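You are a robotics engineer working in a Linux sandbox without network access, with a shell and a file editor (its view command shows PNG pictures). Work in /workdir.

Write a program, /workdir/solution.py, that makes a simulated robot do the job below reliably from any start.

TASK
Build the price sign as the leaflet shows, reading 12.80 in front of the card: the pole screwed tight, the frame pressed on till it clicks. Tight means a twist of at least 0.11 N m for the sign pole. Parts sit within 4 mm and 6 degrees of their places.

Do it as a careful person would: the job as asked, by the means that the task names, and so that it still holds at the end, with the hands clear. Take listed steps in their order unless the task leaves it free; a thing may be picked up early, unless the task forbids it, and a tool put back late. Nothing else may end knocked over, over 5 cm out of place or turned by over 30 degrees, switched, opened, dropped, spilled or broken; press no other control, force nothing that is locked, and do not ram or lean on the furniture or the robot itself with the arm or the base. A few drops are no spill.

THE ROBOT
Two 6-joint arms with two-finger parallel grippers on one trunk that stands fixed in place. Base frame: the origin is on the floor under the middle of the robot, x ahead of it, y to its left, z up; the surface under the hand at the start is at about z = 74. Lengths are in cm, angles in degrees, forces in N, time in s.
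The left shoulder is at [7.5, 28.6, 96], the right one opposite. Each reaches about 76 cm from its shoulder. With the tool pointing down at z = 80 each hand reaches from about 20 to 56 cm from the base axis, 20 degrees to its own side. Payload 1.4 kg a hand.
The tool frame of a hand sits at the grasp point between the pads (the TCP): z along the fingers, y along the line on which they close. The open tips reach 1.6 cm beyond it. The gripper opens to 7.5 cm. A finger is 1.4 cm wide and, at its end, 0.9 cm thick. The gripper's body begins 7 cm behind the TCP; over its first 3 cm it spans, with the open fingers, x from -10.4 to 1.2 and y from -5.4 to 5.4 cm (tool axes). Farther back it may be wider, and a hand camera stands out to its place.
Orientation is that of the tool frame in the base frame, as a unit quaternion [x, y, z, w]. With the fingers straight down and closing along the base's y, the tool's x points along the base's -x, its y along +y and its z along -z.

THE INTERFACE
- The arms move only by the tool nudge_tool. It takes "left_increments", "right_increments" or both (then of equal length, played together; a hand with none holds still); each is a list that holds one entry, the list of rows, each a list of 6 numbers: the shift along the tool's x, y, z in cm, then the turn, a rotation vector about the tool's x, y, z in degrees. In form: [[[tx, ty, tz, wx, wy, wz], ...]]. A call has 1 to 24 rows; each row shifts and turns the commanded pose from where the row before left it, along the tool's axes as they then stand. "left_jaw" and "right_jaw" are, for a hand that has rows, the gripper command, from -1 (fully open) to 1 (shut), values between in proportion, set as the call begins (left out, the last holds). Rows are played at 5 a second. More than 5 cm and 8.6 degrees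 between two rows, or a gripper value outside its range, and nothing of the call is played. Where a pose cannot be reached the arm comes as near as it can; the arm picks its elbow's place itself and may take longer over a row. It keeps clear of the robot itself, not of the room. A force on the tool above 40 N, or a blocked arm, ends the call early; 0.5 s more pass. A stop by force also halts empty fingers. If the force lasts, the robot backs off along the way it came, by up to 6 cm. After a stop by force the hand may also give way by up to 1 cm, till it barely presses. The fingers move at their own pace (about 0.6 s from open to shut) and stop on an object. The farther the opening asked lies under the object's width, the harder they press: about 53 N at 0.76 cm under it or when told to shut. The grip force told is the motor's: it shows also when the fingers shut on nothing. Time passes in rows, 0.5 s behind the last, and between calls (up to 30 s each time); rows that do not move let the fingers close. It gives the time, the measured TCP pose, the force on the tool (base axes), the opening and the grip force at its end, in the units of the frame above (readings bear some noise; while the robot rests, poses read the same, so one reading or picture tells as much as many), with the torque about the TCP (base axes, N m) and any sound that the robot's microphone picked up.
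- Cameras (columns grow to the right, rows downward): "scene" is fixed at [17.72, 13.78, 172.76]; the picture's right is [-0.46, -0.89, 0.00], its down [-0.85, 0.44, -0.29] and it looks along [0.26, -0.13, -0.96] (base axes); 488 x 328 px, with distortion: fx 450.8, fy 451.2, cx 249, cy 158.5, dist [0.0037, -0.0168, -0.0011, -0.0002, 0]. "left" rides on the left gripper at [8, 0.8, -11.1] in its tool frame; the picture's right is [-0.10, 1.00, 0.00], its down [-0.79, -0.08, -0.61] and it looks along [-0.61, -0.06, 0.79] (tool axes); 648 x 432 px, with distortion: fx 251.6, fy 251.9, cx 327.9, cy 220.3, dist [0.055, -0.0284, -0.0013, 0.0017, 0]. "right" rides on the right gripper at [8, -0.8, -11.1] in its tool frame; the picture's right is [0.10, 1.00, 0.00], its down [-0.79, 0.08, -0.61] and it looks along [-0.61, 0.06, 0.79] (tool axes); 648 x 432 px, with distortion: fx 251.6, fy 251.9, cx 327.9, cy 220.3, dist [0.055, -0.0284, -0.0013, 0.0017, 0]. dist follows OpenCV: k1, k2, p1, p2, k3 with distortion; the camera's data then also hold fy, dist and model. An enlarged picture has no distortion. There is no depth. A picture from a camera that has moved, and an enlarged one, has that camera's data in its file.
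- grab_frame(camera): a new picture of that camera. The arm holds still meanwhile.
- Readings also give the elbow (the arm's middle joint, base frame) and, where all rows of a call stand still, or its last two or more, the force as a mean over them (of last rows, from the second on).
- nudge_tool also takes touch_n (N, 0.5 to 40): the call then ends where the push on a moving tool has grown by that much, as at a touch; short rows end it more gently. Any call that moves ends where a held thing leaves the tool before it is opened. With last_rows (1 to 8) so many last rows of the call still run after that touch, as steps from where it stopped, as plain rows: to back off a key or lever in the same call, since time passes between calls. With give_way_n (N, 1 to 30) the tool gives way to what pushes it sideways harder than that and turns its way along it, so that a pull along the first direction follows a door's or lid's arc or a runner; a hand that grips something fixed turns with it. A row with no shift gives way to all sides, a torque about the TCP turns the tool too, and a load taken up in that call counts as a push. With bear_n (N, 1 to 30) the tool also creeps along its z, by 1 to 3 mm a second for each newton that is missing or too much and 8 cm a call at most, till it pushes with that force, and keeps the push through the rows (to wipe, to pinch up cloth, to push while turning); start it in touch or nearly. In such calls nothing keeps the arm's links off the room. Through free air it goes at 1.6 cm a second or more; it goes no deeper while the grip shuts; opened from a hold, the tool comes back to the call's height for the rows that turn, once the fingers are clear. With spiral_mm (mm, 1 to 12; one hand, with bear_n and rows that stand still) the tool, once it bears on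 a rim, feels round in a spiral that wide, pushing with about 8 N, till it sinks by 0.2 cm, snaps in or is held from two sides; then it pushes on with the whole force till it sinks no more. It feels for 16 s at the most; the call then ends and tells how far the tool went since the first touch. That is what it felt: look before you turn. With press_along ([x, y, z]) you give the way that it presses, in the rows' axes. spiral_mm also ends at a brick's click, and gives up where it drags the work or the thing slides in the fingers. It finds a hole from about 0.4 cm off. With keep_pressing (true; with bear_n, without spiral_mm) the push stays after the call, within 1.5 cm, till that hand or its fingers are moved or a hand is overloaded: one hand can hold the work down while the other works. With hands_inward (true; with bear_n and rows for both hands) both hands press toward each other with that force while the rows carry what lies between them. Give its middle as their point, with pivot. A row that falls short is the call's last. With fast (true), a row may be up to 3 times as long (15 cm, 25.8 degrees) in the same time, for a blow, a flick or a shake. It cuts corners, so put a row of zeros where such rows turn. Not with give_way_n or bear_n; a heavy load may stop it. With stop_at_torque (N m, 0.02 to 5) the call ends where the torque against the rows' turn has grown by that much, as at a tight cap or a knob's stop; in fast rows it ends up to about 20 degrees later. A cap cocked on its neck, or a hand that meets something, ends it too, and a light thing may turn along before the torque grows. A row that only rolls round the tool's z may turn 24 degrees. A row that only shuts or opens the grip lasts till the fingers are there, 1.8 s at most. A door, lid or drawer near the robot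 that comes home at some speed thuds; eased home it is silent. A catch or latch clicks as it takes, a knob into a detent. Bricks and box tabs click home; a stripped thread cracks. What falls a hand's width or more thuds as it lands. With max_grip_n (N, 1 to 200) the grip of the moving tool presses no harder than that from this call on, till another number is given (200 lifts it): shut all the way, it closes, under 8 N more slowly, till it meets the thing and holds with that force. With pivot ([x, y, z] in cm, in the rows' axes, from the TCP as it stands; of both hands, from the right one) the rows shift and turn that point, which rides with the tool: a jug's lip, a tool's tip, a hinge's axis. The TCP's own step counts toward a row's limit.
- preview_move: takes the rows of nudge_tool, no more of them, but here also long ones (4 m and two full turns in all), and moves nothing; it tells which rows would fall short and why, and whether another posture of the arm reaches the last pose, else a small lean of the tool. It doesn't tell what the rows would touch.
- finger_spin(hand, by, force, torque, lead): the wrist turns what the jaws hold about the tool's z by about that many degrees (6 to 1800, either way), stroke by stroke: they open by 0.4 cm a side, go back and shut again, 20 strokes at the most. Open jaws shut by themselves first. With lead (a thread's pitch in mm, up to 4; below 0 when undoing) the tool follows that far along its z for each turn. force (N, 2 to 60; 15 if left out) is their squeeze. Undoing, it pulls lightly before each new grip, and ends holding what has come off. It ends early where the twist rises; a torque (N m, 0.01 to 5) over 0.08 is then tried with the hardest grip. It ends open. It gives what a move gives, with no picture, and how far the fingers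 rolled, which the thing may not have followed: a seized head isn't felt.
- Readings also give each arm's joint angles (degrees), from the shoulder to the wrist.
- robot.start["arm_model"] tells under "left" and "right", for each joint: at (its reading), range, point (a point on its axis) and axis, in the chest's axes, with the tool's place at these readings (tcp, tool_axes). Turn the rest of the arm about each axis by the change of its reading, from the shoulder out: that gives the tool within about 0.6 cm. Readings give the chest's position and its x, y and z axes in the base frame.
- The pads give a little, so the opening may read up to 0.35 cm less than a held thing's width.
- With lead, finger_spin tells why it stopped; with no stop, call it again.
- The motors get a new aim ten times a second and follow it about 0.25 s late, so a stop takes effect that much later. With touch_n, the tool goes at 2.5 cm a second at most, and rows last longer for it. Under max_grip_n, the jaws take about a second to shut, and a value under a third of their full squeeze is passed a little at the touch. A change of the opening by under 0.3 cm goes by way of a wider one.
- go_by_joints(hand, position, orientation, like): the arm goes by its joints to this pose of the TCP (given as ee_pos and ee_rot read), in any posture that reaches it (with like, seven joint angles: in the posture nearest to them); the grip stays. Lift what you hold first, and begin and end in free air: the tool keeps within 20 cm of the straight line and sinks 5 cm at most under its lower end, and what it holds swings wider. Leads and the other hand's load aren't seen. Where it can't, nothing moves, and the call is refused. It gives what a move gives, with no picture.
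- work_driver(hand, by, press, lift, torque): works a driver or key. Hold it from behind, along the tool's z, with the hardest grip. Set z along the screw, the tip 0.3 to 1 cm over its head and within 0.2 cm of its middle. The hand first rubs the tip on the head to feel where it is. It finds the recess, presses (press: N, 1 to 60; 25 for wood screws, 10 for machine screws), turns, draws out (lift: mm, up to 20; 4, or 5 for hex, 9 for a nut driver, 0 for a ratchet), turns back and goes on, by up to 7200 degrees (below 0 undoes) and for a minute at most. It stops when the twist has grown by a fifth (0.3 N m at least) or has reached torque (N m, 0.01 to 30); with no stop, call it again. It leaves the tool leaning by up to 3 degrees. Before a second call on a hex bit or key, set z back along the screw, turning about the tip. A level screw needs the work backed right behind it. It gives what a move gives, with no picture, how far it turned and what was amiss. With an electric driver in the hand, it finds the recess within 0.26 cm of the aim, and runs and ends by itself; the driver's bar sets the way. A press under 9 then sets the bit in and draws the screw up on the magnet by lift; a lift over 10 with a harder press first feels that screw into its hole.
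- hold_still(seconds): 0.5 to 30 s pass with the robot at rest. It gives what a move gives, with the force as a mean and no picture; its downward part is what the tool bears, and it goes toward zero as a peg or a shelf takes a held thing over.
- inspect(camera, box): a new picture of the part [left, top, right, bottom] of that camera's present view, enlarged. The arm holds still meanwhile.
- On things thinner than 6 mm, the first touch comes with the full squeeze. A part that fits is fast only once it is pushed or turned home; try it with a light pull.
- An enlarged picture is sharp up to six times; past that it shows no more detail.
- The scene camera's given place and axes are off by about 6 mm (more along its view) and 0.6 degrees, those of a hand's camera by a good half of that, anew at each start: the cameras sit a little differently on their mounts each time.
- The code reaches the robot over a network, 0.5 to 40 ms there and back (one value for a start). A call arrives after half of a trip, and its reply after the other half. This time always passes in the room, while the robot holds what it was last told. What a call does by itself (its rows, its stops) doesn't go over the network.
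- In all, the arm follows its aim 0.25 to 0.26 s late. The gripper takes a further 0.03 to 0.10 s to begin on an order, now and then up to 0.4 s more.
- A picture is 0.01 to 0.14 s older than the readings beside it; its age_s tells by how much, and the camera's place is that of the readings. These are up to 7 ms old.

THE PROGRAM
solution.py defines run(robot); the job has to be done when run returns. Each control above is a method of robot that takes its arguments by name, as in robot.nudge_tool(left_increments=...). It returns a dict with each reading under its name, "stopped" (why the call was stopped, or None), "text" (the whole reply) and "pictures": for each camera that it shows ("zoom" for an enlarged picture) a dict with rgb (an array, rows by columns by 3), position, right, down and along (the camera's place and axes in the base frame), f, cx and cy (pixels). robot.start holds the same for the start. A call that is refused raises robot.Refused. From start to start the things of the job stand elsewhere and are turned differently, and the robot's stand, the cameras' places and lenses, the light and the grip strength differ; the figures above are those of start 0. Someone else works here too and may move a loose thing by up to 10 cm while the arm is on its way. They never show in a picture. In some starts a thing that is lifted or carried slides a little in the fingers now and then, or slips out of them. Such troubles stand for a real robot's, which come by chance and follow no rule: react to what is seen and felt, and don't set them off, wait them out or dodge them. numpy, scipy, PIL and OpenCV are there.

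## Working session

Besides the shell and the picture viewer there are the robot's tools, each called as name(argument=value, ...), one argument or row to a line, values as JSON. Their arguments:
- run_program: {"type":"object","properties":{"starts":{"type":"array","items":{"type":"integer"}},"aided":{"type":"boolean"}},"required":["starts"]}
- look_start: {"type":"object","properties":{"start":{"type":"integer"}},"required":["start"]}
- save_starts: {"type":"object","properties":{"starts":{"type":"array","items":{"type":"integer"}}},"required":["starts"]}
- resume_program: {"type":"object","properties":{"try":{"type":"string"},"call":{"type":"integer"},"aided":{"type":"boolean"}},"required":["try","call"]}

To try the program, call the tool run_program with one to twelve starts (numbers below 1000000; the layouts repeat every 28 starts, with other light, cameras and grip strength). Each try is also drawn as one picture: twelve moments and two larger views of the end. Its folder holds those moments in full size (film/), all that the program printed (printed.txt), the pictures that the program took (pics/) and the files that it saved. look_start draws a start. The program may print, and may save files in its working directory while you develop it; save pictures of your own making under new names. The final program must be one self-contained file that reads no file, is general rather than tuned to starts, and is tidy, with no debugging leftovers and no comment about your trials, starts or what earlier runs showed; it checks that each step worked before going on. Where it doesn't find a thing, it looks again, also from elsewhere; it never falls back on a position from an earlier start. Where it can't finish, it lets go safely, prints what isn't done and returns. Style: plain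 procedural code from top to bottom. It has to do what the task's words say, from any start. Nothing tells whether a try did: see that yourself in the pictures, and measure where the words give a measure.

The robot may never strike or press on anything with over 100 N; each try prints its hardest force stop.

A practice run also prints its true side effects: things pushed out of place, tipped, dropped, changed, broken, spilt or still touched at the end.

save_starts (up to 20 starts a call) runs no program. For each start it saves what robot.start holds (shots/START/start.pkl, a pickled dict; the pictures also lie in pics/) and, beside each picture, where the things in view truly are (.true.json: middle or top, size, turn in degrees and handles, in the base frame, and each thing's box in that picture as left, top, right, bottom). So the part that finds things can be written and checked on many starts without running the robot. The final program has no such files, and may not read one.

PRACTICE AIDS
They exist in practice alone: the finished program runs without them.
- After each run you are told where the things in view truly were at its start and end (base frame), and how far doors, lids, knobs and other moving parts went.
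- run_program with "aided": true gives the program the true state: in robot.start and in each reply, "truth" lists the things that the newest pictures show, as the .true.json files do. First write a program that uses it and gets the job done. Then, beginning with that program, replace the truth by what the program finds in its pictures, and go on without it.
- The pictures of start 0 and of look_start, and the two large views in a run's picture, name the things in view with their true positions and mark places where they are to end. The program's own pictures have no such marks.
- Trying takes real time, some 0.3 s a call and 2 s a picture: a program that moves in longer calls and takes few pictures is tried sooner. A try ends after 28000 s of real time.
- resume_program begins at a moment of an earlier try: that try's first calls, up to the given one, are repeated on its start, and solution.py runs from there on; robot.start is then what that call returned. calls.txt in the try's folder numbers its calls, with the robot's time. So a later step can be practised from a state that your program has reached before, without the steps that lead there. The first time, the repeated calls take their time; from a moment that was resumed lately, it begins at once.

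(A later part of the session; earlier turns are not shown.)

run_program(
  starts=[121,122,123,124,125,126,127,128,129,130,131,132],
)

```text
start 121: the program ran to its end; ended at 746 s after 590 calls; force stops 0; side effects: none; picture: runs/041_start121/film.png
truly, at the start (base frame, cm): number one tile middle [38.5, -17.9, 77.6], turned -96.0 degrees; number two tile middle [31.1, -19.7, 77.6], turned -96.0 degrees; number eight tile middle [32.8, -4.2, 77.6], turned -96.0 degrees; number zero tile middle [39.7, -7.5, 77.6], turned -96.0 degrees; rice wine card middle [47.1, -8.2, 80.5], turned -93.0 degrees; sign pole middle [36.4, 31.8, 80.4], turned -104.0 degrees; number frame middle [45.6, 29.4, 78.2], turned -104.0 degrees; number five tile middle [31.6, -14.5, 77.6], turned -96.0 degrees; number three tile middle [32.2, -9.3, 77.6], turned -96.0 degrees; number nine tile middle [39.1, -12.7, 77.6], turned -96.0 degrees; tile holder middle [35.5, -12.3, 75.0], turned -96.0 degrees; sign foot middle [38.1, 10.5, 75.6], turned -90.0 degrees; peg board middle [41.2, 30.6, 75.2], turned -104.0 degrees; card holder middle [47.1, -8.2, 75.2], turned -93.0 degrees; display hook middle [29.4, -40.1, 78.7], turned -90.0 degrees; leaflet middle [63.4, 16.5, 87.3], turned -92.0 degrees
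truly, at the end (base frame, cm): number one tile middle [37.3, 18.8, 91.1], turned -90.0 degrees; number two tile middle [37.4, 15.0, 91.1], turned -90.0 degrees; number eight tile middle [37.4, 9.6, 91.1], turned -89.0 degrees; number zero tile middle [37.5, 5.7, 91.1], turned -90.0 degrees; rice wine card middle [39.0, 12.4, 94.0], turned -89.0 degrees; sign pole middle [38.1, 12.3, 81.3], turned -40.0 degrees; number frame middle [38.1, 12.3, 88.1], turned -89.0 degrees; number five tile middle [31.6, -14.5, 77.6], turned -96.0 degrees; number nine tile middle [39.0, -12.7, 77.6], turned -96.0 degrees; number three tile middle [32.1, -9.3, 77.6], turned -96.0 degrees; tile holder middle [35.4, -12.3, 75.0], turned -96.0 degrees; display hook middle [29.4, -40.1, 78.7], turned -90.0 degrees; peg board middle [41.2, 30.5, 75.2], turned -104.0 degrees; card holder middle [47.1, -8.2, 75.2], turned -93.0 degrees; display hook middle [29.4, -45.5, 78.7], turned -90.0 degrees; hook holder middle [31.4, -45.5, 76.8], turned -90.0 degrees
The sign is built.

start 122: the program ran to its end; ended at 681 s after 528 calls; force stops 0; side effects: none; picture: runs/041_start122/film.png
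truly, at the start (base frame, cm): number one tile middle [37.2, -27.8, 77.6], turned -83.0 degrees; number two tile middle [30.3, -31.2, 77.6], turned -83.0 degrees; number eight tile middle [28.5, -15.7, 77.6], turned -83.0 degrees; number zero tile middle [36.0, -17.4, 77.6], turned -83.0 degrees; rice wine card middle [43.6, -25.6, 80.5], turned -89.0 degrees; sign pole middle [33.2, 21.1, 80.4], turned -112.0 degrees; number frame middle [42.0, 17.5, 78.2], turned -112.0 degrees; sign foot middle [33.1, 0.5, 75.6], turned -90.0 degrees; number five tile middle [29.7, -26.0, 77.6], turned -83.0 degrees; number three tile middle [29.1, -20.9, 77.6], turned -83.0 degrees; number nine tile middle [36.6, -22.6, 77.6], turned -83.0 degrees; tile holder middle [33.0, -23.0, 75.0], turned -83.0 degrees; peg board middle [37.9, 19.2, 75.2], turned -112.0 degrees; card holder middle [43.6, -25.6, 75.2], turned -89.0 degrees; leaflet middle [59.8, 7.8, 87.3], turned -91.0 degrees; display hook middle [24.4, -50.1, 78.7], turned -90.0 degrees
truly, at the end (base frame, cm): number one tile middle [32.4, 6.7, 91.1], turned -90.0 degrees; number two tile middle [32.4, 2.8, 91.1], turned -89.0 degrees; number eight tile middle [32.5, -2.4, 91.1], turned -89.0 degrees; number zero tile middle [32.5, -6.3, 91.1], turned -90.0 degrees; rice wine card middle [34.1, 0.2, 94.0], turned -89.0 degrees; sign pole middle [33.2, 0.2, 81.3], turned -43.0 degrees; number frame middle [33.2, 0.2, 88.1], turned -89.0 degrees; number five tile middle [29.8, -26.0, 77.6], turned -83.0 degrees; number nine tile middle [36.6, -22.6, 77.6], turned -83.0 degrees; number three tile middle [29.2, -20.9, 77.6], turned -83.0 degrees; tile holder middle [33.0, -23.0, 75.0], turned -83.0 degrees; display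 hook middle [24.4, -50.1, 78.7], turned -90.0 degrees; card holder middle [43.7, -25.6, 75.2], turned -89.0 degrees; peg board middle [37.9, 19.2, 75.2], turned -112.0 degrees; display hook middle [24.4, -55.5, 78.7], turned -90.0 degrees; hook holder middle [26.4, -55.5, 76.8], turned -90.0 degrees
The sign is built.

start 123: the program ran to its end; ended at 770 s after 603 calls; force stops 0; side effects: none; picture: runs/041_start123/film.png
truly, at the start (base frame, cm): number one tile middle [38.4, -12.0, 77.6], turned -66.0 degrees; number two tile middle [33.0, -17.4, 77.6], turned -66.0 degrees; number eight tile middle [26.5, -3.1, 77.6], turned -66.0 degrees; number zero tile middle [34.2, -2.5, 77.6], turned -66.0 degrees; rice wine card middle [47.8, -16.4, 80.5], turned -86.0 degrees; sign pole middle [37.6, 26.9, 80.4], turned -85.0 degrees; number frame middle [50.3, 28.7, 78.2], turned -96.0 degrees; display hook middle [29.4, -45.5, 78.7], turned -90.0 degrees; display hook middle [29.4, -40.1, 78.7], turned -90.0 degrees; display hook middle [29.4, -50.9, 78.7], turned -90.0 degrees; hook holder middle [31.4, -45.5, 76.8], turned -90.0 degrees; chalk box middle [27.6, -63.5, 79.3], turned -95.0 degrees; folded t-shirt middle [24.0, 72.0, 77.1], turned -89.0 degrees; folded t-shirt middle [25.0, 72.4, 75.0], turned -91.0 degrees; peg board middle [42.6, 27.4, 75.2], turned -85.0 degrees; paper clip box middle [28.6, -72.5, 78.4], turned -87.0 degrees
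truly, at the end (base frame, cm): number one tile middle [37.6, 18.1, 91.1], turned -89.0 degrees; number two tile middle [37.6, 14.2, 91.1], turned -89.0 degrees; number eight tile middle [37.7, 8.9, 91.1], turned -89.0 degrees; number zero tile middle [37.8, 5.0, 91.1], turned -90.0 degrees; rice wine card middle [39.2, 11.5, 94.0], turned -89.0 degrees; sign pole middle [38.4, 11.5, 81.3], turned -15.0 degrees; number frame middle [38.4, 11.5, 88.1], turned -89.0 degrees; number five tile middle [31.0, -12.6, 77.6], turned -65.0 degrees; number three tile middle [28.8, -7.9, 77.6], turned -65.0 degrees; number nine tile middle [36.4, -7.2, 77.6], turned -65.0 degrees; tile holder middle [33.2, -8.7, 75.0], turned -65.0 degrees; display hook middle [29.4, -40.1, 78.7], turned -90.0 degrees; card holder middle [47.8, -16.4, 75.2], turned -87.0 degrees; peg board middle [42.6, 27.4, 75.2], turned -85.0 degrees; display hook middle [29.4, -45.5, 78.7], turned -90.0 degrees; hook holder middle [31.4, -45.5, 76.8], turned -90.0 degrees
The sign is built.

start 124: the program ran to its end; ended at 793 s after 621 calls; force stops 0; side effects: none; picture: runs/041_start124/film.png
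truly, at the start (base frame, cm): number one tile middle [33.1, -28.2, 77.6], turned -88.0 degrees; number two tile middle [25.9, -31.0, 77.6], turned -88.0 degrees; number eight tile middle [25.5, -15.5, 77.6], turned -88.0 degrees; number zero tile middle [32.8, -17.9, 77.6], turned -88.0 degrees; rice wine card middle [47.2, -21.4, 80.5], turned -106.0 degrees; sign pole middle [40.3, 24.0, 80.4], turned -123.0 degrees; number frame middle [53.3, 14.5, 77.0], turned 80.0 degrees; number five tile middle [25.8, -25.8, 77.6], turned -88.0 degrees; number nine tile middle [32.9, -23.1, 77.6], turned -88.0 degrees; sign foot middle [38.1, 0.5, 75.6], turned -90.0 degrees; number three tile middle [25.6, -20.6, 77.6], turned -88.0 degrees; tile holder middle [29.3, -23.1, 75.0], turned -88.0 degrees; peg board middle [44.5, 21.3, 75.2], turned -123.0 degrees; card holder middle [47.3, -21.5, 75.2], turned -106.0 degrees; display hook middle [29.4, -50.1, 78.7], turned -90.0 degrees; display hook middle [29.4, -55.5, 78.7], turned -90.0 degrees
truly, at the end (base frame, cm): number one tile middle [33.0, 10.7, 91.1], turned -90.0 degrees; number two tile middle [33.0, 6.8, 91.1], turned -90.0 degrees; number eight tile middle [33.0, 1.6, 91.1], turned -90.0 degrees; number zero tile middle [33.0, -2.3, 91.1], turned -90.0 degrees; rice wine card middle [34.3, 4.2, 94.0], turned -90.0 degrees; sign pole middle [33.7, 4.2, 81.3], turned -57.0 degrees; number frame middle [33.7, 4.2, 88.1], turned -90.0 degrees; number nine tile middle [32.9, -23.1, 77.6], turned -89.0 degrees; number five tile middle [25.8, -25.8, 77.6], turned -89.0 degrees; number three tile middle [25.7, -20.6, 77.6], turned -88.0 degrees; tile holder middle [29.3, -23.1, 75.0], turned -89.0 degrees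; card holder middle [47.2, -21.4, 75.2], turned -106.0 degrees; display hook middle [29.4, -50.1, 78.7], turned -90.0 degrees; peg board middle [44.5, 21.3, 75.2], turned -123.0 degrees; display hook middle [29.4, -55.5, 78.7], turned -90.0 degrees; folded t-shirt middle [24.0, 62.0, 77.1], turned -89.0 degrees
The sign is built.

start 125: the program ran to its end; ended at 900 s after 713 calls; force stops 0; side effects: none; picture: runs/041_start125/film.png
truly, at the start (base frame, cm): number one tile middle [43.3, -15.0, 77.6], turned -98.0 degrees; number two tile middle [35.9, -16.6, 77.6], turned -98.0 degrees; number eight tile middle [38.0, -1.1, 77.6], turned -98.0 degrees; number zero tile middle [44.8, -4.7, 77.6], turned -98.0 degrees; rice wine card middle [54.2, -2.1, 80.5], turned -97.0 degrees; sign pole middle [40.2, 28.2, 80.4], turned -76.0 degrees; number frame middle [58.0, 34.2, 75.5], turned -83.0 degrees; number five tile middle [36.6, -11.4, 77.6], turned -98.0 degrees; number three tile middle [37.3, -6.3, 77.6], turned -98.0 degrees; number nine tile middle [44.1, -9.8, 77.6], turned -98.0 degrees; tile holder middle [40.5, -9.3, 75.0], turned -98.0 degrees; folded t-shirt middle [29.0, 72.0, 77.1], turned -89.0 degrees; folded t-shirt middle [30.0, 72.4, 75.0], turned -91.0 degrees; sign foot middle [43.1, 10.5, 75.6], turned -90.0 degrees; card holder middle [54.3, -2.1, 75.2], turned -97.0 degrees; display hook middle [34.4, -40.1, 78.7], turned -90.0 degrees
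truly, at the end (base frame, cm): number one tile middle [40.3, 20.6, 91.1], turned -90.0 degrees; number two tile middle [40.4, 16.7, 91.1], turned -91.0 degrees; number eight tile middle [40.4, 11.5, 91.1], turned -90.0 degrees; number zero tile middle [40.4, 7.6, 91.1], turned -90.0 degrees; rice wine card middle [41.9, 14.1, 94.0], turned -89.0 degrees; sign pole middle [41.1, 14.1, 81.3], turned -2.0 degrees; number frame middle [41.1, 14.1, 88.1], turned -90.0 degrees; number five tile middle [36.6, -11.4, 77.6], turned -98.0 degrees; number three tile middle [37.3, -6.3, 77.6], turned -98.0 degrees; number nine tile middle [44.0, -9.8, 77.6], turned -98.0 degrees; tile holder middle [40.5, -9.3, 75.0], turned -98.0 degrees; display hook middle [34.4, -40.1, 78.7], turned -90.0 degrees; peg board middle [44.9, 29.9, 75.2], turned -75.0 degrees; folded t-shirt middle [29.0, 72.0, 77.1], turned -89.0 degrees; display hook middle [34.4, -45.5, 78.7], turned -90.0 degrees; folded t-shirt middle [30.0, 72.4, 75.0], turned -91.0 degrees
The sign is built.

start 126: the program ran to its end; ended at 660 s after 518 calls; force stops 0; side effects: none; picture: runs/041_start126/film.png
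truly, at the start (base frame, cm): number one tile middle [44.1, -19.0, 77.6], turned -100.0 degrees; number two tile middle [36.6, -20.3, 77.6], turned -100.0 degrees; number eight tile middle [39.3, -4.9, 77.6], turned -100.0 degrees; number zero tile middle [45.9, -8.7, 77.6], turned -100.0 degrees; rice wine card middle [52.9, -13.9, 80.5], turned -89.0 degrees; sign pole middle [35.7, 34.8, 80.4], turned -98.0 degrees; number frame middle [51.2, 31.0, 77.0], turned 57.0 degrees; display hook middle [34.4, -50.9, 78.7], turned -90.0 degrees; display hook middle [34.4, -45.5, 78.7], turned -90.0 degrees; display hook middle [34.4, -40.1, 78.7], turned -90.0 degrees; chalk box middle [32.6, -63.5, 79.3], turned -95.0 degrees; hook holder middle [36.4, -45.5, 76.8], turned -90.0 degrees; sign foot middle [43.1, 10.5, 75.6], turned -90.0 degrees; paper clip box middle [33.6, -72.5, 78.4], turned -87.0 degrees; counter rack middle [51.9, -65.5, 83.5], turned -90.0 degrees; peg board middle [40.6, 34.1, 75.2], turned -98.0 degrees
truly, at the end (base frame, cm): number one tile middle [42.3, 17.0, 91.1], turned -89.0 degrees; number two tile middle [42.4, 13.2, 91.1], turned -89.0 degrees; number eight tile middle [42.5, 7.9, 91.1], turned -89.0 degrees; number zero tile middle [42.5, 3.9, 91.1], turned -89.0 degrees; rice wine card middle [44.0, 10.5, 94.0], turned -89.0 degrees; sign pole middle [43.1, 10.5, 81.3], turned -70.0 degrees; number frame middle [43.1, 10.5, 88.1], turned -89.0 degrees; number five tile middle [37.5, -15.2, 77.6], turned -100.0 degrees; number three tile middle [38.4, -10.1, 77.6], turned -100.0 degrees; number nine tile middle [45.0, -13.9, 77.6], turned -100.0 degrees; display hook middle [34.4, -40.1, 78.7], turned -90.0 degrees; peg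 board middle [40.6, 34.1, 75.2], turned -98.0 degrees; tile holder middle [41.5, -13.3, 75.0], turned -100.0 degrees; display hook middle [34.4, -45.5, 78.7], turned -90.0 degrees; card holder middle [52.9, -13.9, 75.2], turned -89.0 degrees; hook holder middle [36.4, -45.5, 76.8], turned -90.0 degrees
The sign is built.

start 127: the program ran to its end; ended at 770 s after 566 calls; force stops 0; side effects: none; picture: runs/041_start127/film.png
truly, at the start (base frame, cm): number one tile middle [52.1, -15.0, 77.6], turned -83.0 degrees; number two tile middle [45.3, -18.5, 77.6], turned -83.0 degrees; number eight tile middle [43.3, -3.0, 77.6], turned -83.0 degrees; number zero tile middle [50.8, -4.7, 77.6], turned -83.0 degrees; rice wine card middle [61.6, -10.0, 80.5], turned -108.0 degrees; sign pole middle [44.8, 28.7, 80.4], turned -92.0 degrees; number frame middle [54.3, 28.4, 78.2], turned -92.0 degrees; display hook middle [44.4, -45.5, 78.7], turned -90.0 degrees; display hook middle [44.4, -50.9, 78.7], turned -90.0 degrees; display hook middle [44.4, -40.1, 78.7], turned -90.0 degrees; hook holder middle [46.4, -45.5, 76.8], turned -90.0 degrees; chalk box middle [42.6, -63.5, 79.3], turned -95.0 degrees; folded t-shirt middle [39.0, 72.0, 77.1], turned -89.0 degrees; folded t-shirt middle [40.0, 72.4, 75.0], turned -91.0 degrees; paper clip box middle [43.6, -72.5, 78.4], turned -87.0 degrees; peg board middle [49.8, 28.6, 75.2], turned -92.0 degrees
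truly, at the end (base frame, cm): number one tile middle [40.5, 19.1, 91.1], turned -89.0 degrees; number two tile middle [40.6, 15.3, 91.1], turned -90.0 degrees; number eight tile middle [40.6, 10.0, 91.1], turned -89.0 degrees; number zero tile middle [40.7, 6.1, 91.1], turned -90.0 degrees; rice wine card middle [42.4, 12.7, 94.0], turned -89.0 degrees; sign pole middle [41.3, 12.7, 81.3], turned -19.0 degrees; number frame middle [41.3, 12.7, 88.1], turned -89.0 degrees; number five tile middle [44.7, -13.3, 77.6], turned -82.0 degrees; number three tile middle [44.0, -8.2, 77.6], turned -82.0 degrees; tile holder middle [47.9, -10.3, 75.0], turned -82.0 degrees; number nine tile middle [51.5, -9.8, 77.6], turned -82.0 degrees; display hook middle [44.4, -40.1, 78.7], turned -90.0 degrees; peg board middle [49.8, 28.6, 75.2], turned -92.0 degrees; folded t-shirt middle [39.0, 72.0, 77.1], turned -89.0 degrees; display hook middle [44.4, -45.5, 78.7], turned -90.0 degrees; folded t-shirt middle [40.0, 72.4, 75.0], turned -91.0 degrees
The sign is built.

start 128: the program ran to its end; ended at 760 s after 586 calls; force stops 0; side effects: none; picture: runs/041_start128/film.png
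truly, at the start (base frame, cm): number one tile middle [37.7, -12.5, 77.6], turned -113.0 degrees; number two tile middle [30.1, -12.1, 77.6], turned -113.0 degrees; number eight tile middle [36.1, 2.2, 77.6], turned -113.0 degrees; number zero tile middle [41.7, -3.0, 77.6], turned -113.0 degrees; rice wine card middle [55.0, -1.2, 80.5], turned -90.0 degrees; sign pole middle [39.9, 35.8, 80.4], turned -71.0 degrees; number frame middle [48.9, 38.9, 78.2], turned -71.0 degrees; display hook middle [34.4, -40.5, 78.7], turned -90.0 degrees; display hook middle [34.4, -45.9, 78.7], turned -90.0 degrees; display hook middle [34.4, -35.1, 78.7], turned -90.0 degrees; hook holder middle [36.4, -40.5, 76.8], turned -90.0 degrees; chalk box middle [32.6, -58.5, 79.3], turned -95.0 degrees; sign foot middle [43.1, 15.5, 75.6], turned -90.0 degrees; number three tile middle [34.1, -2.5, 77.6], turned -113.0 degrees; paper clip box middle [33.6, -67.5, 78.4], turned -87.0 degrees; number five tile middle [32.1, -7.3, 77.6], turned -113.0 degrees
truly, at the end (base frame, cm): number one tile middle [28.8, 23.9, 91.1], turned -90.0 degrees; number two tile middle [28.8, 20.0, 91.1], turned -90.0 degrees; number eight tile middle [28.8, 14.8, 91.1], turned -90.0 degrees; number zero tile middle [28.9, 10.8, 91.1], turned -90.0 degrees; rice wine card middle [30.5, 17.5, 94.0], turned -90.0 degrees; sign pole middle [29.5, 17.4, 81.3], turned -14.0 degrees; number frame middle [29.5, 17.4, 88.1], turned -90.0 degrees; number five tile middle [32.2, -7.4, 77.6], turned -112.0 degrees; number nine tile middle [39.8, -7.8, 77.6], turned -112.0 degrees; number three tile middle [34.2, -2.6, 77.6], turned -112.0 degrees; tile holder middle [36.5, -6.4, 75.0], turned -112.0 degrees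; display hook middle [34.4, -35.1, 78.7], turned -90.0 degrees; peg board middle [44.6, 37.4, 75.2], turned -71.0 degrees; display hook middle [34.4, -40.5, 78.7], turned -90.0 degrees; folded t-shirt middle [29.0, 77.0, 77.1], turned -89.0 degrees; hook holder middle [36.4, -40.5, 76.8], turned -90.0 degrees
The sign is built.

start 129: the program ran to its end; ended at 687 s after 534 calls; force stops 0; side effects: none; picture: runs/041_start129/film.png
truly, at the start (base frame, cm): number one tile middle [32.1, -28.6, 77.6], turned -100.0 degrees; number two tile middle [24.6, -29.9, 77.6], turned -100.0 degrees; number eight tile middle [27.4, -14.5, 77.6], turned -100.0 degrees; number zero tile middle [34.0, -18.4, 77.6], turned -100.0 degrees; rice wine card middle [43.3, -26.2, 80.5], turned -82.0 degrees; sign pole middle [23.7, 19.9, 80.4], turned -76.0 degrees; number frame middle [34.5, 23.7, 78.2], turned 151.0 degrees; number nine tile middle [33.1, -23.5, 77.6], turned -100.0 degrees; sign foot middle [33.1, 0.5, 75.6], turned -90.0 degrees; card holder middle [43.4, -26.2, 75.2], turned -82.0 degrees; number five tile middle [25.5, -24.8, 77.6], turned -100.0 degrees; tile holder middle [29.5, -22.8, 75.0], turned -100.0 degrees; number three tile middle [26.4, -19.6, 77.6], turned -100.0 degrees; display hook middle [24.4, -50.1, 78.7], turned -90.0 degrees; peg board middle [28.6, 21.1, 75.2], turned -76.0 degrees; leaflet middle [61.7, -41.5, 87.3], turned -90.0 degrees
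truly, at the end (base frame, cm): number one tile middle [32.3, 7.0, 91.1], turned -89.0 degrees; number two tile middle [32.4, 3.1, 91.1], turned -89.0 degrees; number eight tile middle [32.4, -2.1, 91.1], turned -89.0 degrees; number zero tile middle [32.5, -6.0, 91.1], turned -90.0 degrees; rice wine card middle [33.8, 0.5, 94.0], turned -89.0 degrees; sign pole middle [33.1, 0.5, 81.3], turned -88.0 degrees; number frame middle [33.1, 0.5, 88.1], turned -89.0 degrees; number nine tile middle [33.1, -23.5, 77.6], turned -100.0 degrees; number five tile middle [25.5, -24.8, 77.6], turned -100.0 degrees; number three tile middle [26.4, -19.6, 77.6], turned -100.0 degrees; tile holder middle [29.5, -22.8, 75.0], turned -100.0 degrees; card holder middle [43.4, -26.2, 75.2], turned -82.0 degrees; peg board middle [28.6, 21.1, 75.2], turned -76.0 degrees; display hook middle [24.4, -50.1, 78.7], turned -90.0 degrees; display hook middle [24.4, -55.5, 78.7], turned -90.0 degrees; hook holder middle [26.4, -55.5, 76.8], turned -90.0 degrees
The sign is built.

start 130: the program ran to its end; ended at 760 s after 577 calls; force stops 0; side effects: none; picture: runs/041_start130/film.png
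truly, at the start (base frame, cm): number one tile middle [48.4, -10.0, 77.6], turned -91.0 degrees; number two tile middle [41.1, -12.4, 77.6], turned -91.0 degrees; number eight tile middle [41.5, 3.2, 77.6], turned -91.0 degrees; number zero tile middle [48.6, 0.4, 77.6], turned -91.0 degrees; rice wine card middle [61.1, -11.7, 80.5], turned -108.0 degrees; sign pole middle [51.2, 36.8, 80.4], turned -119.0 degrees; number frame middle [59.5, 32.2, 78.2], turned -119.0 degrees; display hook middle [44.4, -45.9, 78.7], turned -90.0 degrees; display hook middle [44.4, -40.5, 78.7], turned -90.0 degrees; display hook middle [44.4, -35.1, 78.7], turned -90.0 degrees; chalk box middle [42.6, -58.5, 79.3], turned -95.0 degrees; hook holder middle [46.4, -40.5, 76.8], turned -90.0 degrees; paper clip box middle [43.6, -67.5, 78.4], turned -87.0 degrees; folded t-shirt middle [39.0, 77.0, 77.1], turned -89.0 degrees; folded t-shirt middle [40.0, 77.5, 75.0], turned -91.0 degrees; peg board middle [55.6, 34.4, 75.2], turned -119.0 degrees
truly, at the end (base frame, cm): number one tile middle [35.9, 26.4, 91.1], turned -91.0 degrees; number two tile middle [35.9, 22.5, 91.1], turned -90.0 degrees; number eight tile middle [35.9, 17.2, 91.1], turned -90.0 degrees; number zero tile middle [35.9, 13.4, 91.1], turned -89.0 degrees; rice wine card middle [37.3, 19.8, 94.0], turned -90.0 degrees; sign pole middle [36.6, 19.9, 81.3], turned -140.0 degrees; number frame middle [36.6, 19.9, 88.1], turned -90.0 degrees; number five tile middle [41.2, -7.3, 77.6], turned -91.0 degrees; number three tile middle [41.2, -2.1, 77.6], turned -91.0 degrees; number nine tile middle [48.4, -4.8, 77.6], turned -91.0 degrees; tile holder middle [44.8, -4.7, 75.0], turned -91.0 degrees; folded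 t-shirt middle [39.0, 77.0, 77.1], turned -89.0 degrees; display hook middle [44.4, -35.1, 78.7], turned -90.0 degrees; folded t-shirt middle [40.0, 77.5, 75.0], turned -91.0 degrees; display hook middle [44.4, -40.5, 78.7], turned -90.0 degrees; peg board middle [55.3, 34.4, 75.2], turned -120.0 degrees
The sign is built.

start 131: the program ran to its end; ended at 640 s after 498 calls; force stops 0; side effects: none; picture: runs/041_start131/film.png
truly, at the start (base frame, cm): number one tile middle [37.1, -22.3, 77.6], turned -78.0 degrees; number two tile middle [30.6, -26.4, 77.6], turned -78.0 degrees; number eight tile middle [27.4, -11.1, 77.6], turned -78.0 degrees; number zero tile middle [35.0, -12.2, 77.6], turned -78.0 degrees; rice wine card middle [50.1, -8.4, 80.5], turned -89.0 degrees; sign pole middle [30.3, 25.4, 80.4], turned -95.0 degrees; number frame middle [45.7, 26.1, 77.0], turned -26.0 degrees; number nine tile middle [36.0, -17.2, 77.6], turned -78.0 degrees; number five tile middle [29.5, -21.3, 77.6], turned -78.0 degrees; number three tile middle [28.4, -16.2, 77.6], turned -78.0 degrees; tile holder middle [32.5, -18.0, 75.0], turned -78.0 degrees; sign foot middle [38.1, 5.5, 75.6], turned -90.0 degrees; peg board middle [35.3, 25.0, 75.2], turned -95.0 degrees; card holder middle [50.2, -8.4, 75.2], turned -89.0 degrees; display hook middle [29.4, -45.1, 78.7], turned -90.0 degrees; display hook middle [29.4, -50.5, 78.7], turned -90.0 degrees
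truly, at the end (base frame, cm): number one tile middle [37.3, 12.2, 91.1], turned -90.0 degrees; number two tile middle [37.2, 8.3, 91.1], turned -91.0 degrees; number eight tile middle [37.2, 3.0, 91.1], turned -91.0 degrees; number zero tile middle [37.1, -0.9, 91.1], turned -91.0 degrees; rice wine card middle [39.0, 5.6, 94.0], turned -91.0 degrees; sign pole middle [37.9, 5.7, 81.3], turned -24.0 degrees; number frame middle [37.9, 5.7, 88.1], turned -91.0 degrees; number five tile middle [29.5, -21.3, 77.6], turned -78.0 degrees; number three tile middle [28.4, -16.2, 77.6], turned -78.0 degrees; number nine tile middle [36.0, -17.3, 77.6], turned -78.0 degrees; tile holder middle [32.4, -18.0, 75.0], turned -78.0 degrees; display hook middle [29.4, -45.1, 78.7], turned -90.0 degrees; peg board middle [35.3, 25.0, 75.2], turned -95.0 degrees; display hook middle [29.4, -50.5, 78.7], turned -90.0 degrees; hook holder middle [31.4, -50.5, 76.8], turned -90.0 degrees; display hook middle [29.4, -55.9, 78.7], turned -90.0 degrees
The sign is built.

start 132: the program ran to its end; ended at 693 s after 523 calls; force stops 0; side effects: none; picture: runs/041_start132/film.png
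truly, at the start (base frame, cm): number one tile middle [47.9, -23.9, 77.6], turned -84.0 degrees; number two tile middle [41.0, -27.2, 77.6], turned -84.0 degrees; number eight tile middle [39.4, -11.7, 77.6], turned -84.0 degrees; number zero tile middle [46.8, -13.5, 77.6], turned -84.0 degrees; rice wine card middle [54.3, -12.7, 80.5], turned -91.0 degrees; sign pole middle [44.0, 27.0, 80.4], turned -122.0 degrees; number frame middle [52.1, 22.0, 78.2], turned -122.0 degrees; number five tile middle [40.5, -22.1, 77.6], turned -84.0 degrees; number three tile middle [39.9, -16.9, 77.6], turned -84.0 degrees; number nine tile middle [47.4, -18.7, 77.6], turned -84.0 degrees; tile holder middle [43.8, -19.1, 75.0], turned -84.0 degrees; card holder middle [54.3, -12.7, 75.2], turned -91.0 degrees; display hook middle [39.4, -45.1, 78.7], turned -90.0 degrees; sign foot middle [48.1, 5.5, 75.6], turned -90.0 degrees; display hook middle [39.4, -50.5, 78.7], turned -90.0 degrees; peg board middle [48.3, 24.4, 75.2], turned -122.0 degrees
truly, at the end (base frame, cm): number one tile middle [39.9, 11.9, 91.1], turned -90.0 degrees; number two tile middle [40.0, 8.0, 91.1], turned -90.0 degrees; number eight tile middle [40.0, 2.7, 91.1], turned -90.0 degrees; number zero tile middle [40.0, -1.1, 91.1], turned -89.0 degrees; rice wine card middle [41.6, 5.3, 94.0], turned -90.0 degrees; sign pole middle [40.7, 5.4, 81.3], turned -58.0 degrees; number frame middle [40.7, 5.4, 88.1], turned -89.0 degrees; number five tile middle [40.5, -22.1, 77.6], turned -84.0 degrees; number three tile middle [39.9, -16.9, 77.6], turned -84.0 degrees; number nine tile middle [47.3, -18.7, 77.6], turned -84.0 degrees; tile holder middle [43.8, -19.1, 75.0], turned -84.0 degrees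; display hook middle [39.4, -45.1, 78.7], turned -90.0 degrees; display hook middle [39.4, -50.5, 78.7], turned -90.0 degrees; peg board middle [48.2, 24.4, 75.2], turned -122.0 degrees; hook holder middle [41.4, -50.5, 76.8], turned -90.0 degrees; card holder middle [54.3, -12.7, 75.2], turned -92.0 degrees
The sign is built.
```

View /workdir/runs/041_start130/film.png

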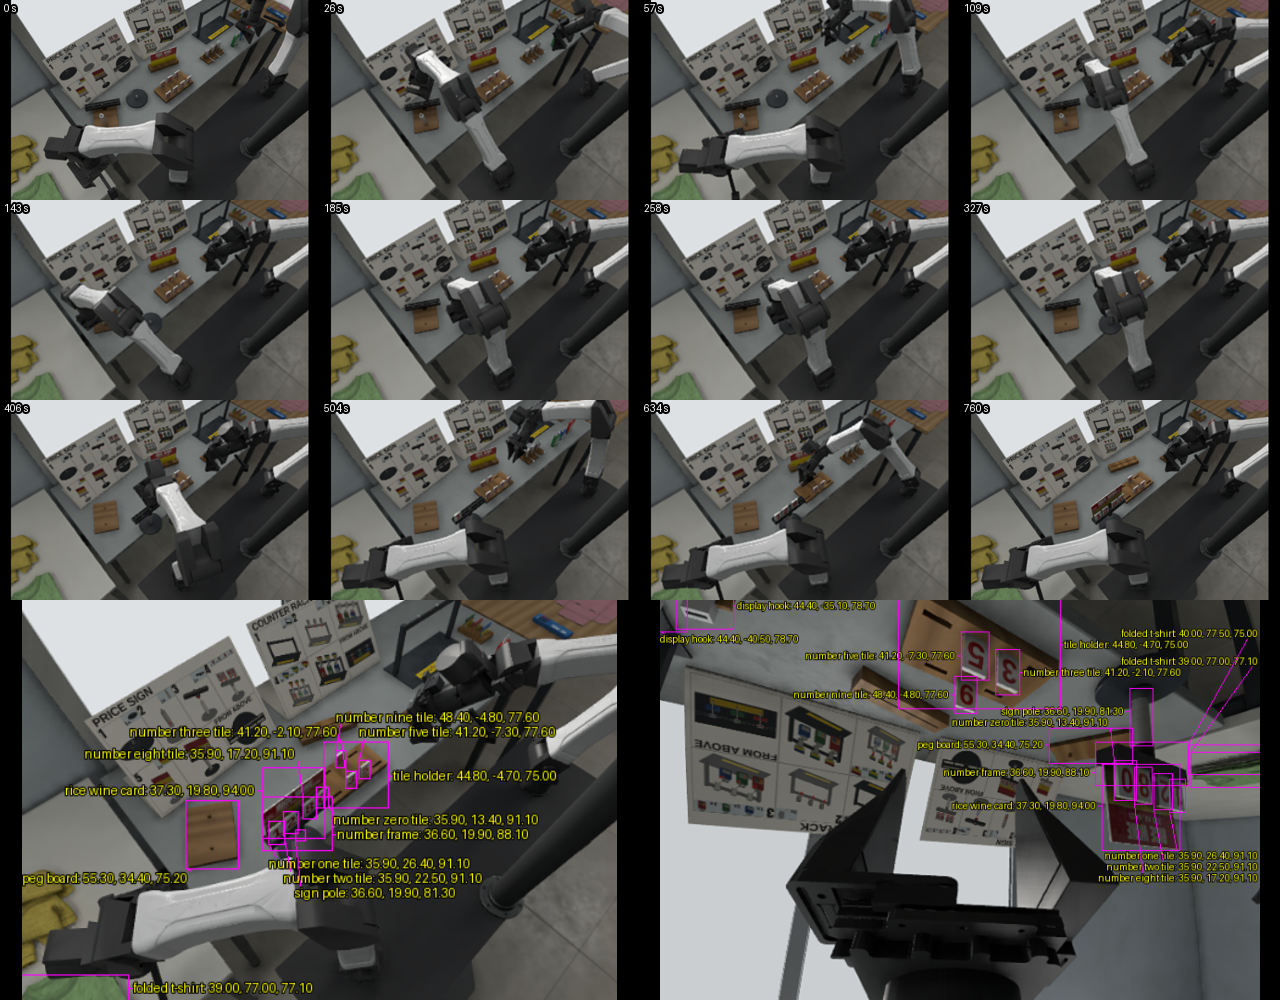

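```bash
cd /workdir && ls runs/041_start130 runs/041_start130/film | head -40; head -20 runs/041_start130/calls.txt | cut -c1-220; cat runs/041_start130/printed.txt
```

```text
runs/041_start130:
calls.txt
film
film.png
pics
printed.txt
solution.py

runs/041_start130/film:
00_0s.png
01_26s.png
02_57s.png
03_109s.png
04_143s.png
05_185s.png
06_258s.png
07_327s.png
08_406s.png
09_504s.png
10_634s.png
11_760s.png
1 0.1 s inspect
2 0.3 s inspect
3 2.6 s nudge_tool
4 6.4 s nudge_tool
5 7.4 s hold_still
6 7.4 s grab_frame
7 10.2 s nudge_tool
8 11.2 s hold_still
9 11.2 s grab_frame
10 13.3 s nudge_tool
11 14.4 s hold_still
12 14.4 s grab_frame
13 16.4 s nudge_tool
14 17.4 s hold_still
15 17.4 s grab_frame
16 21.1 s nudge_tool
17 22.1 s hold_still
18 22.1 s grab_frame
19 22.2 s inspect
20 26.3 s nudge_tool
The sign is built.
```

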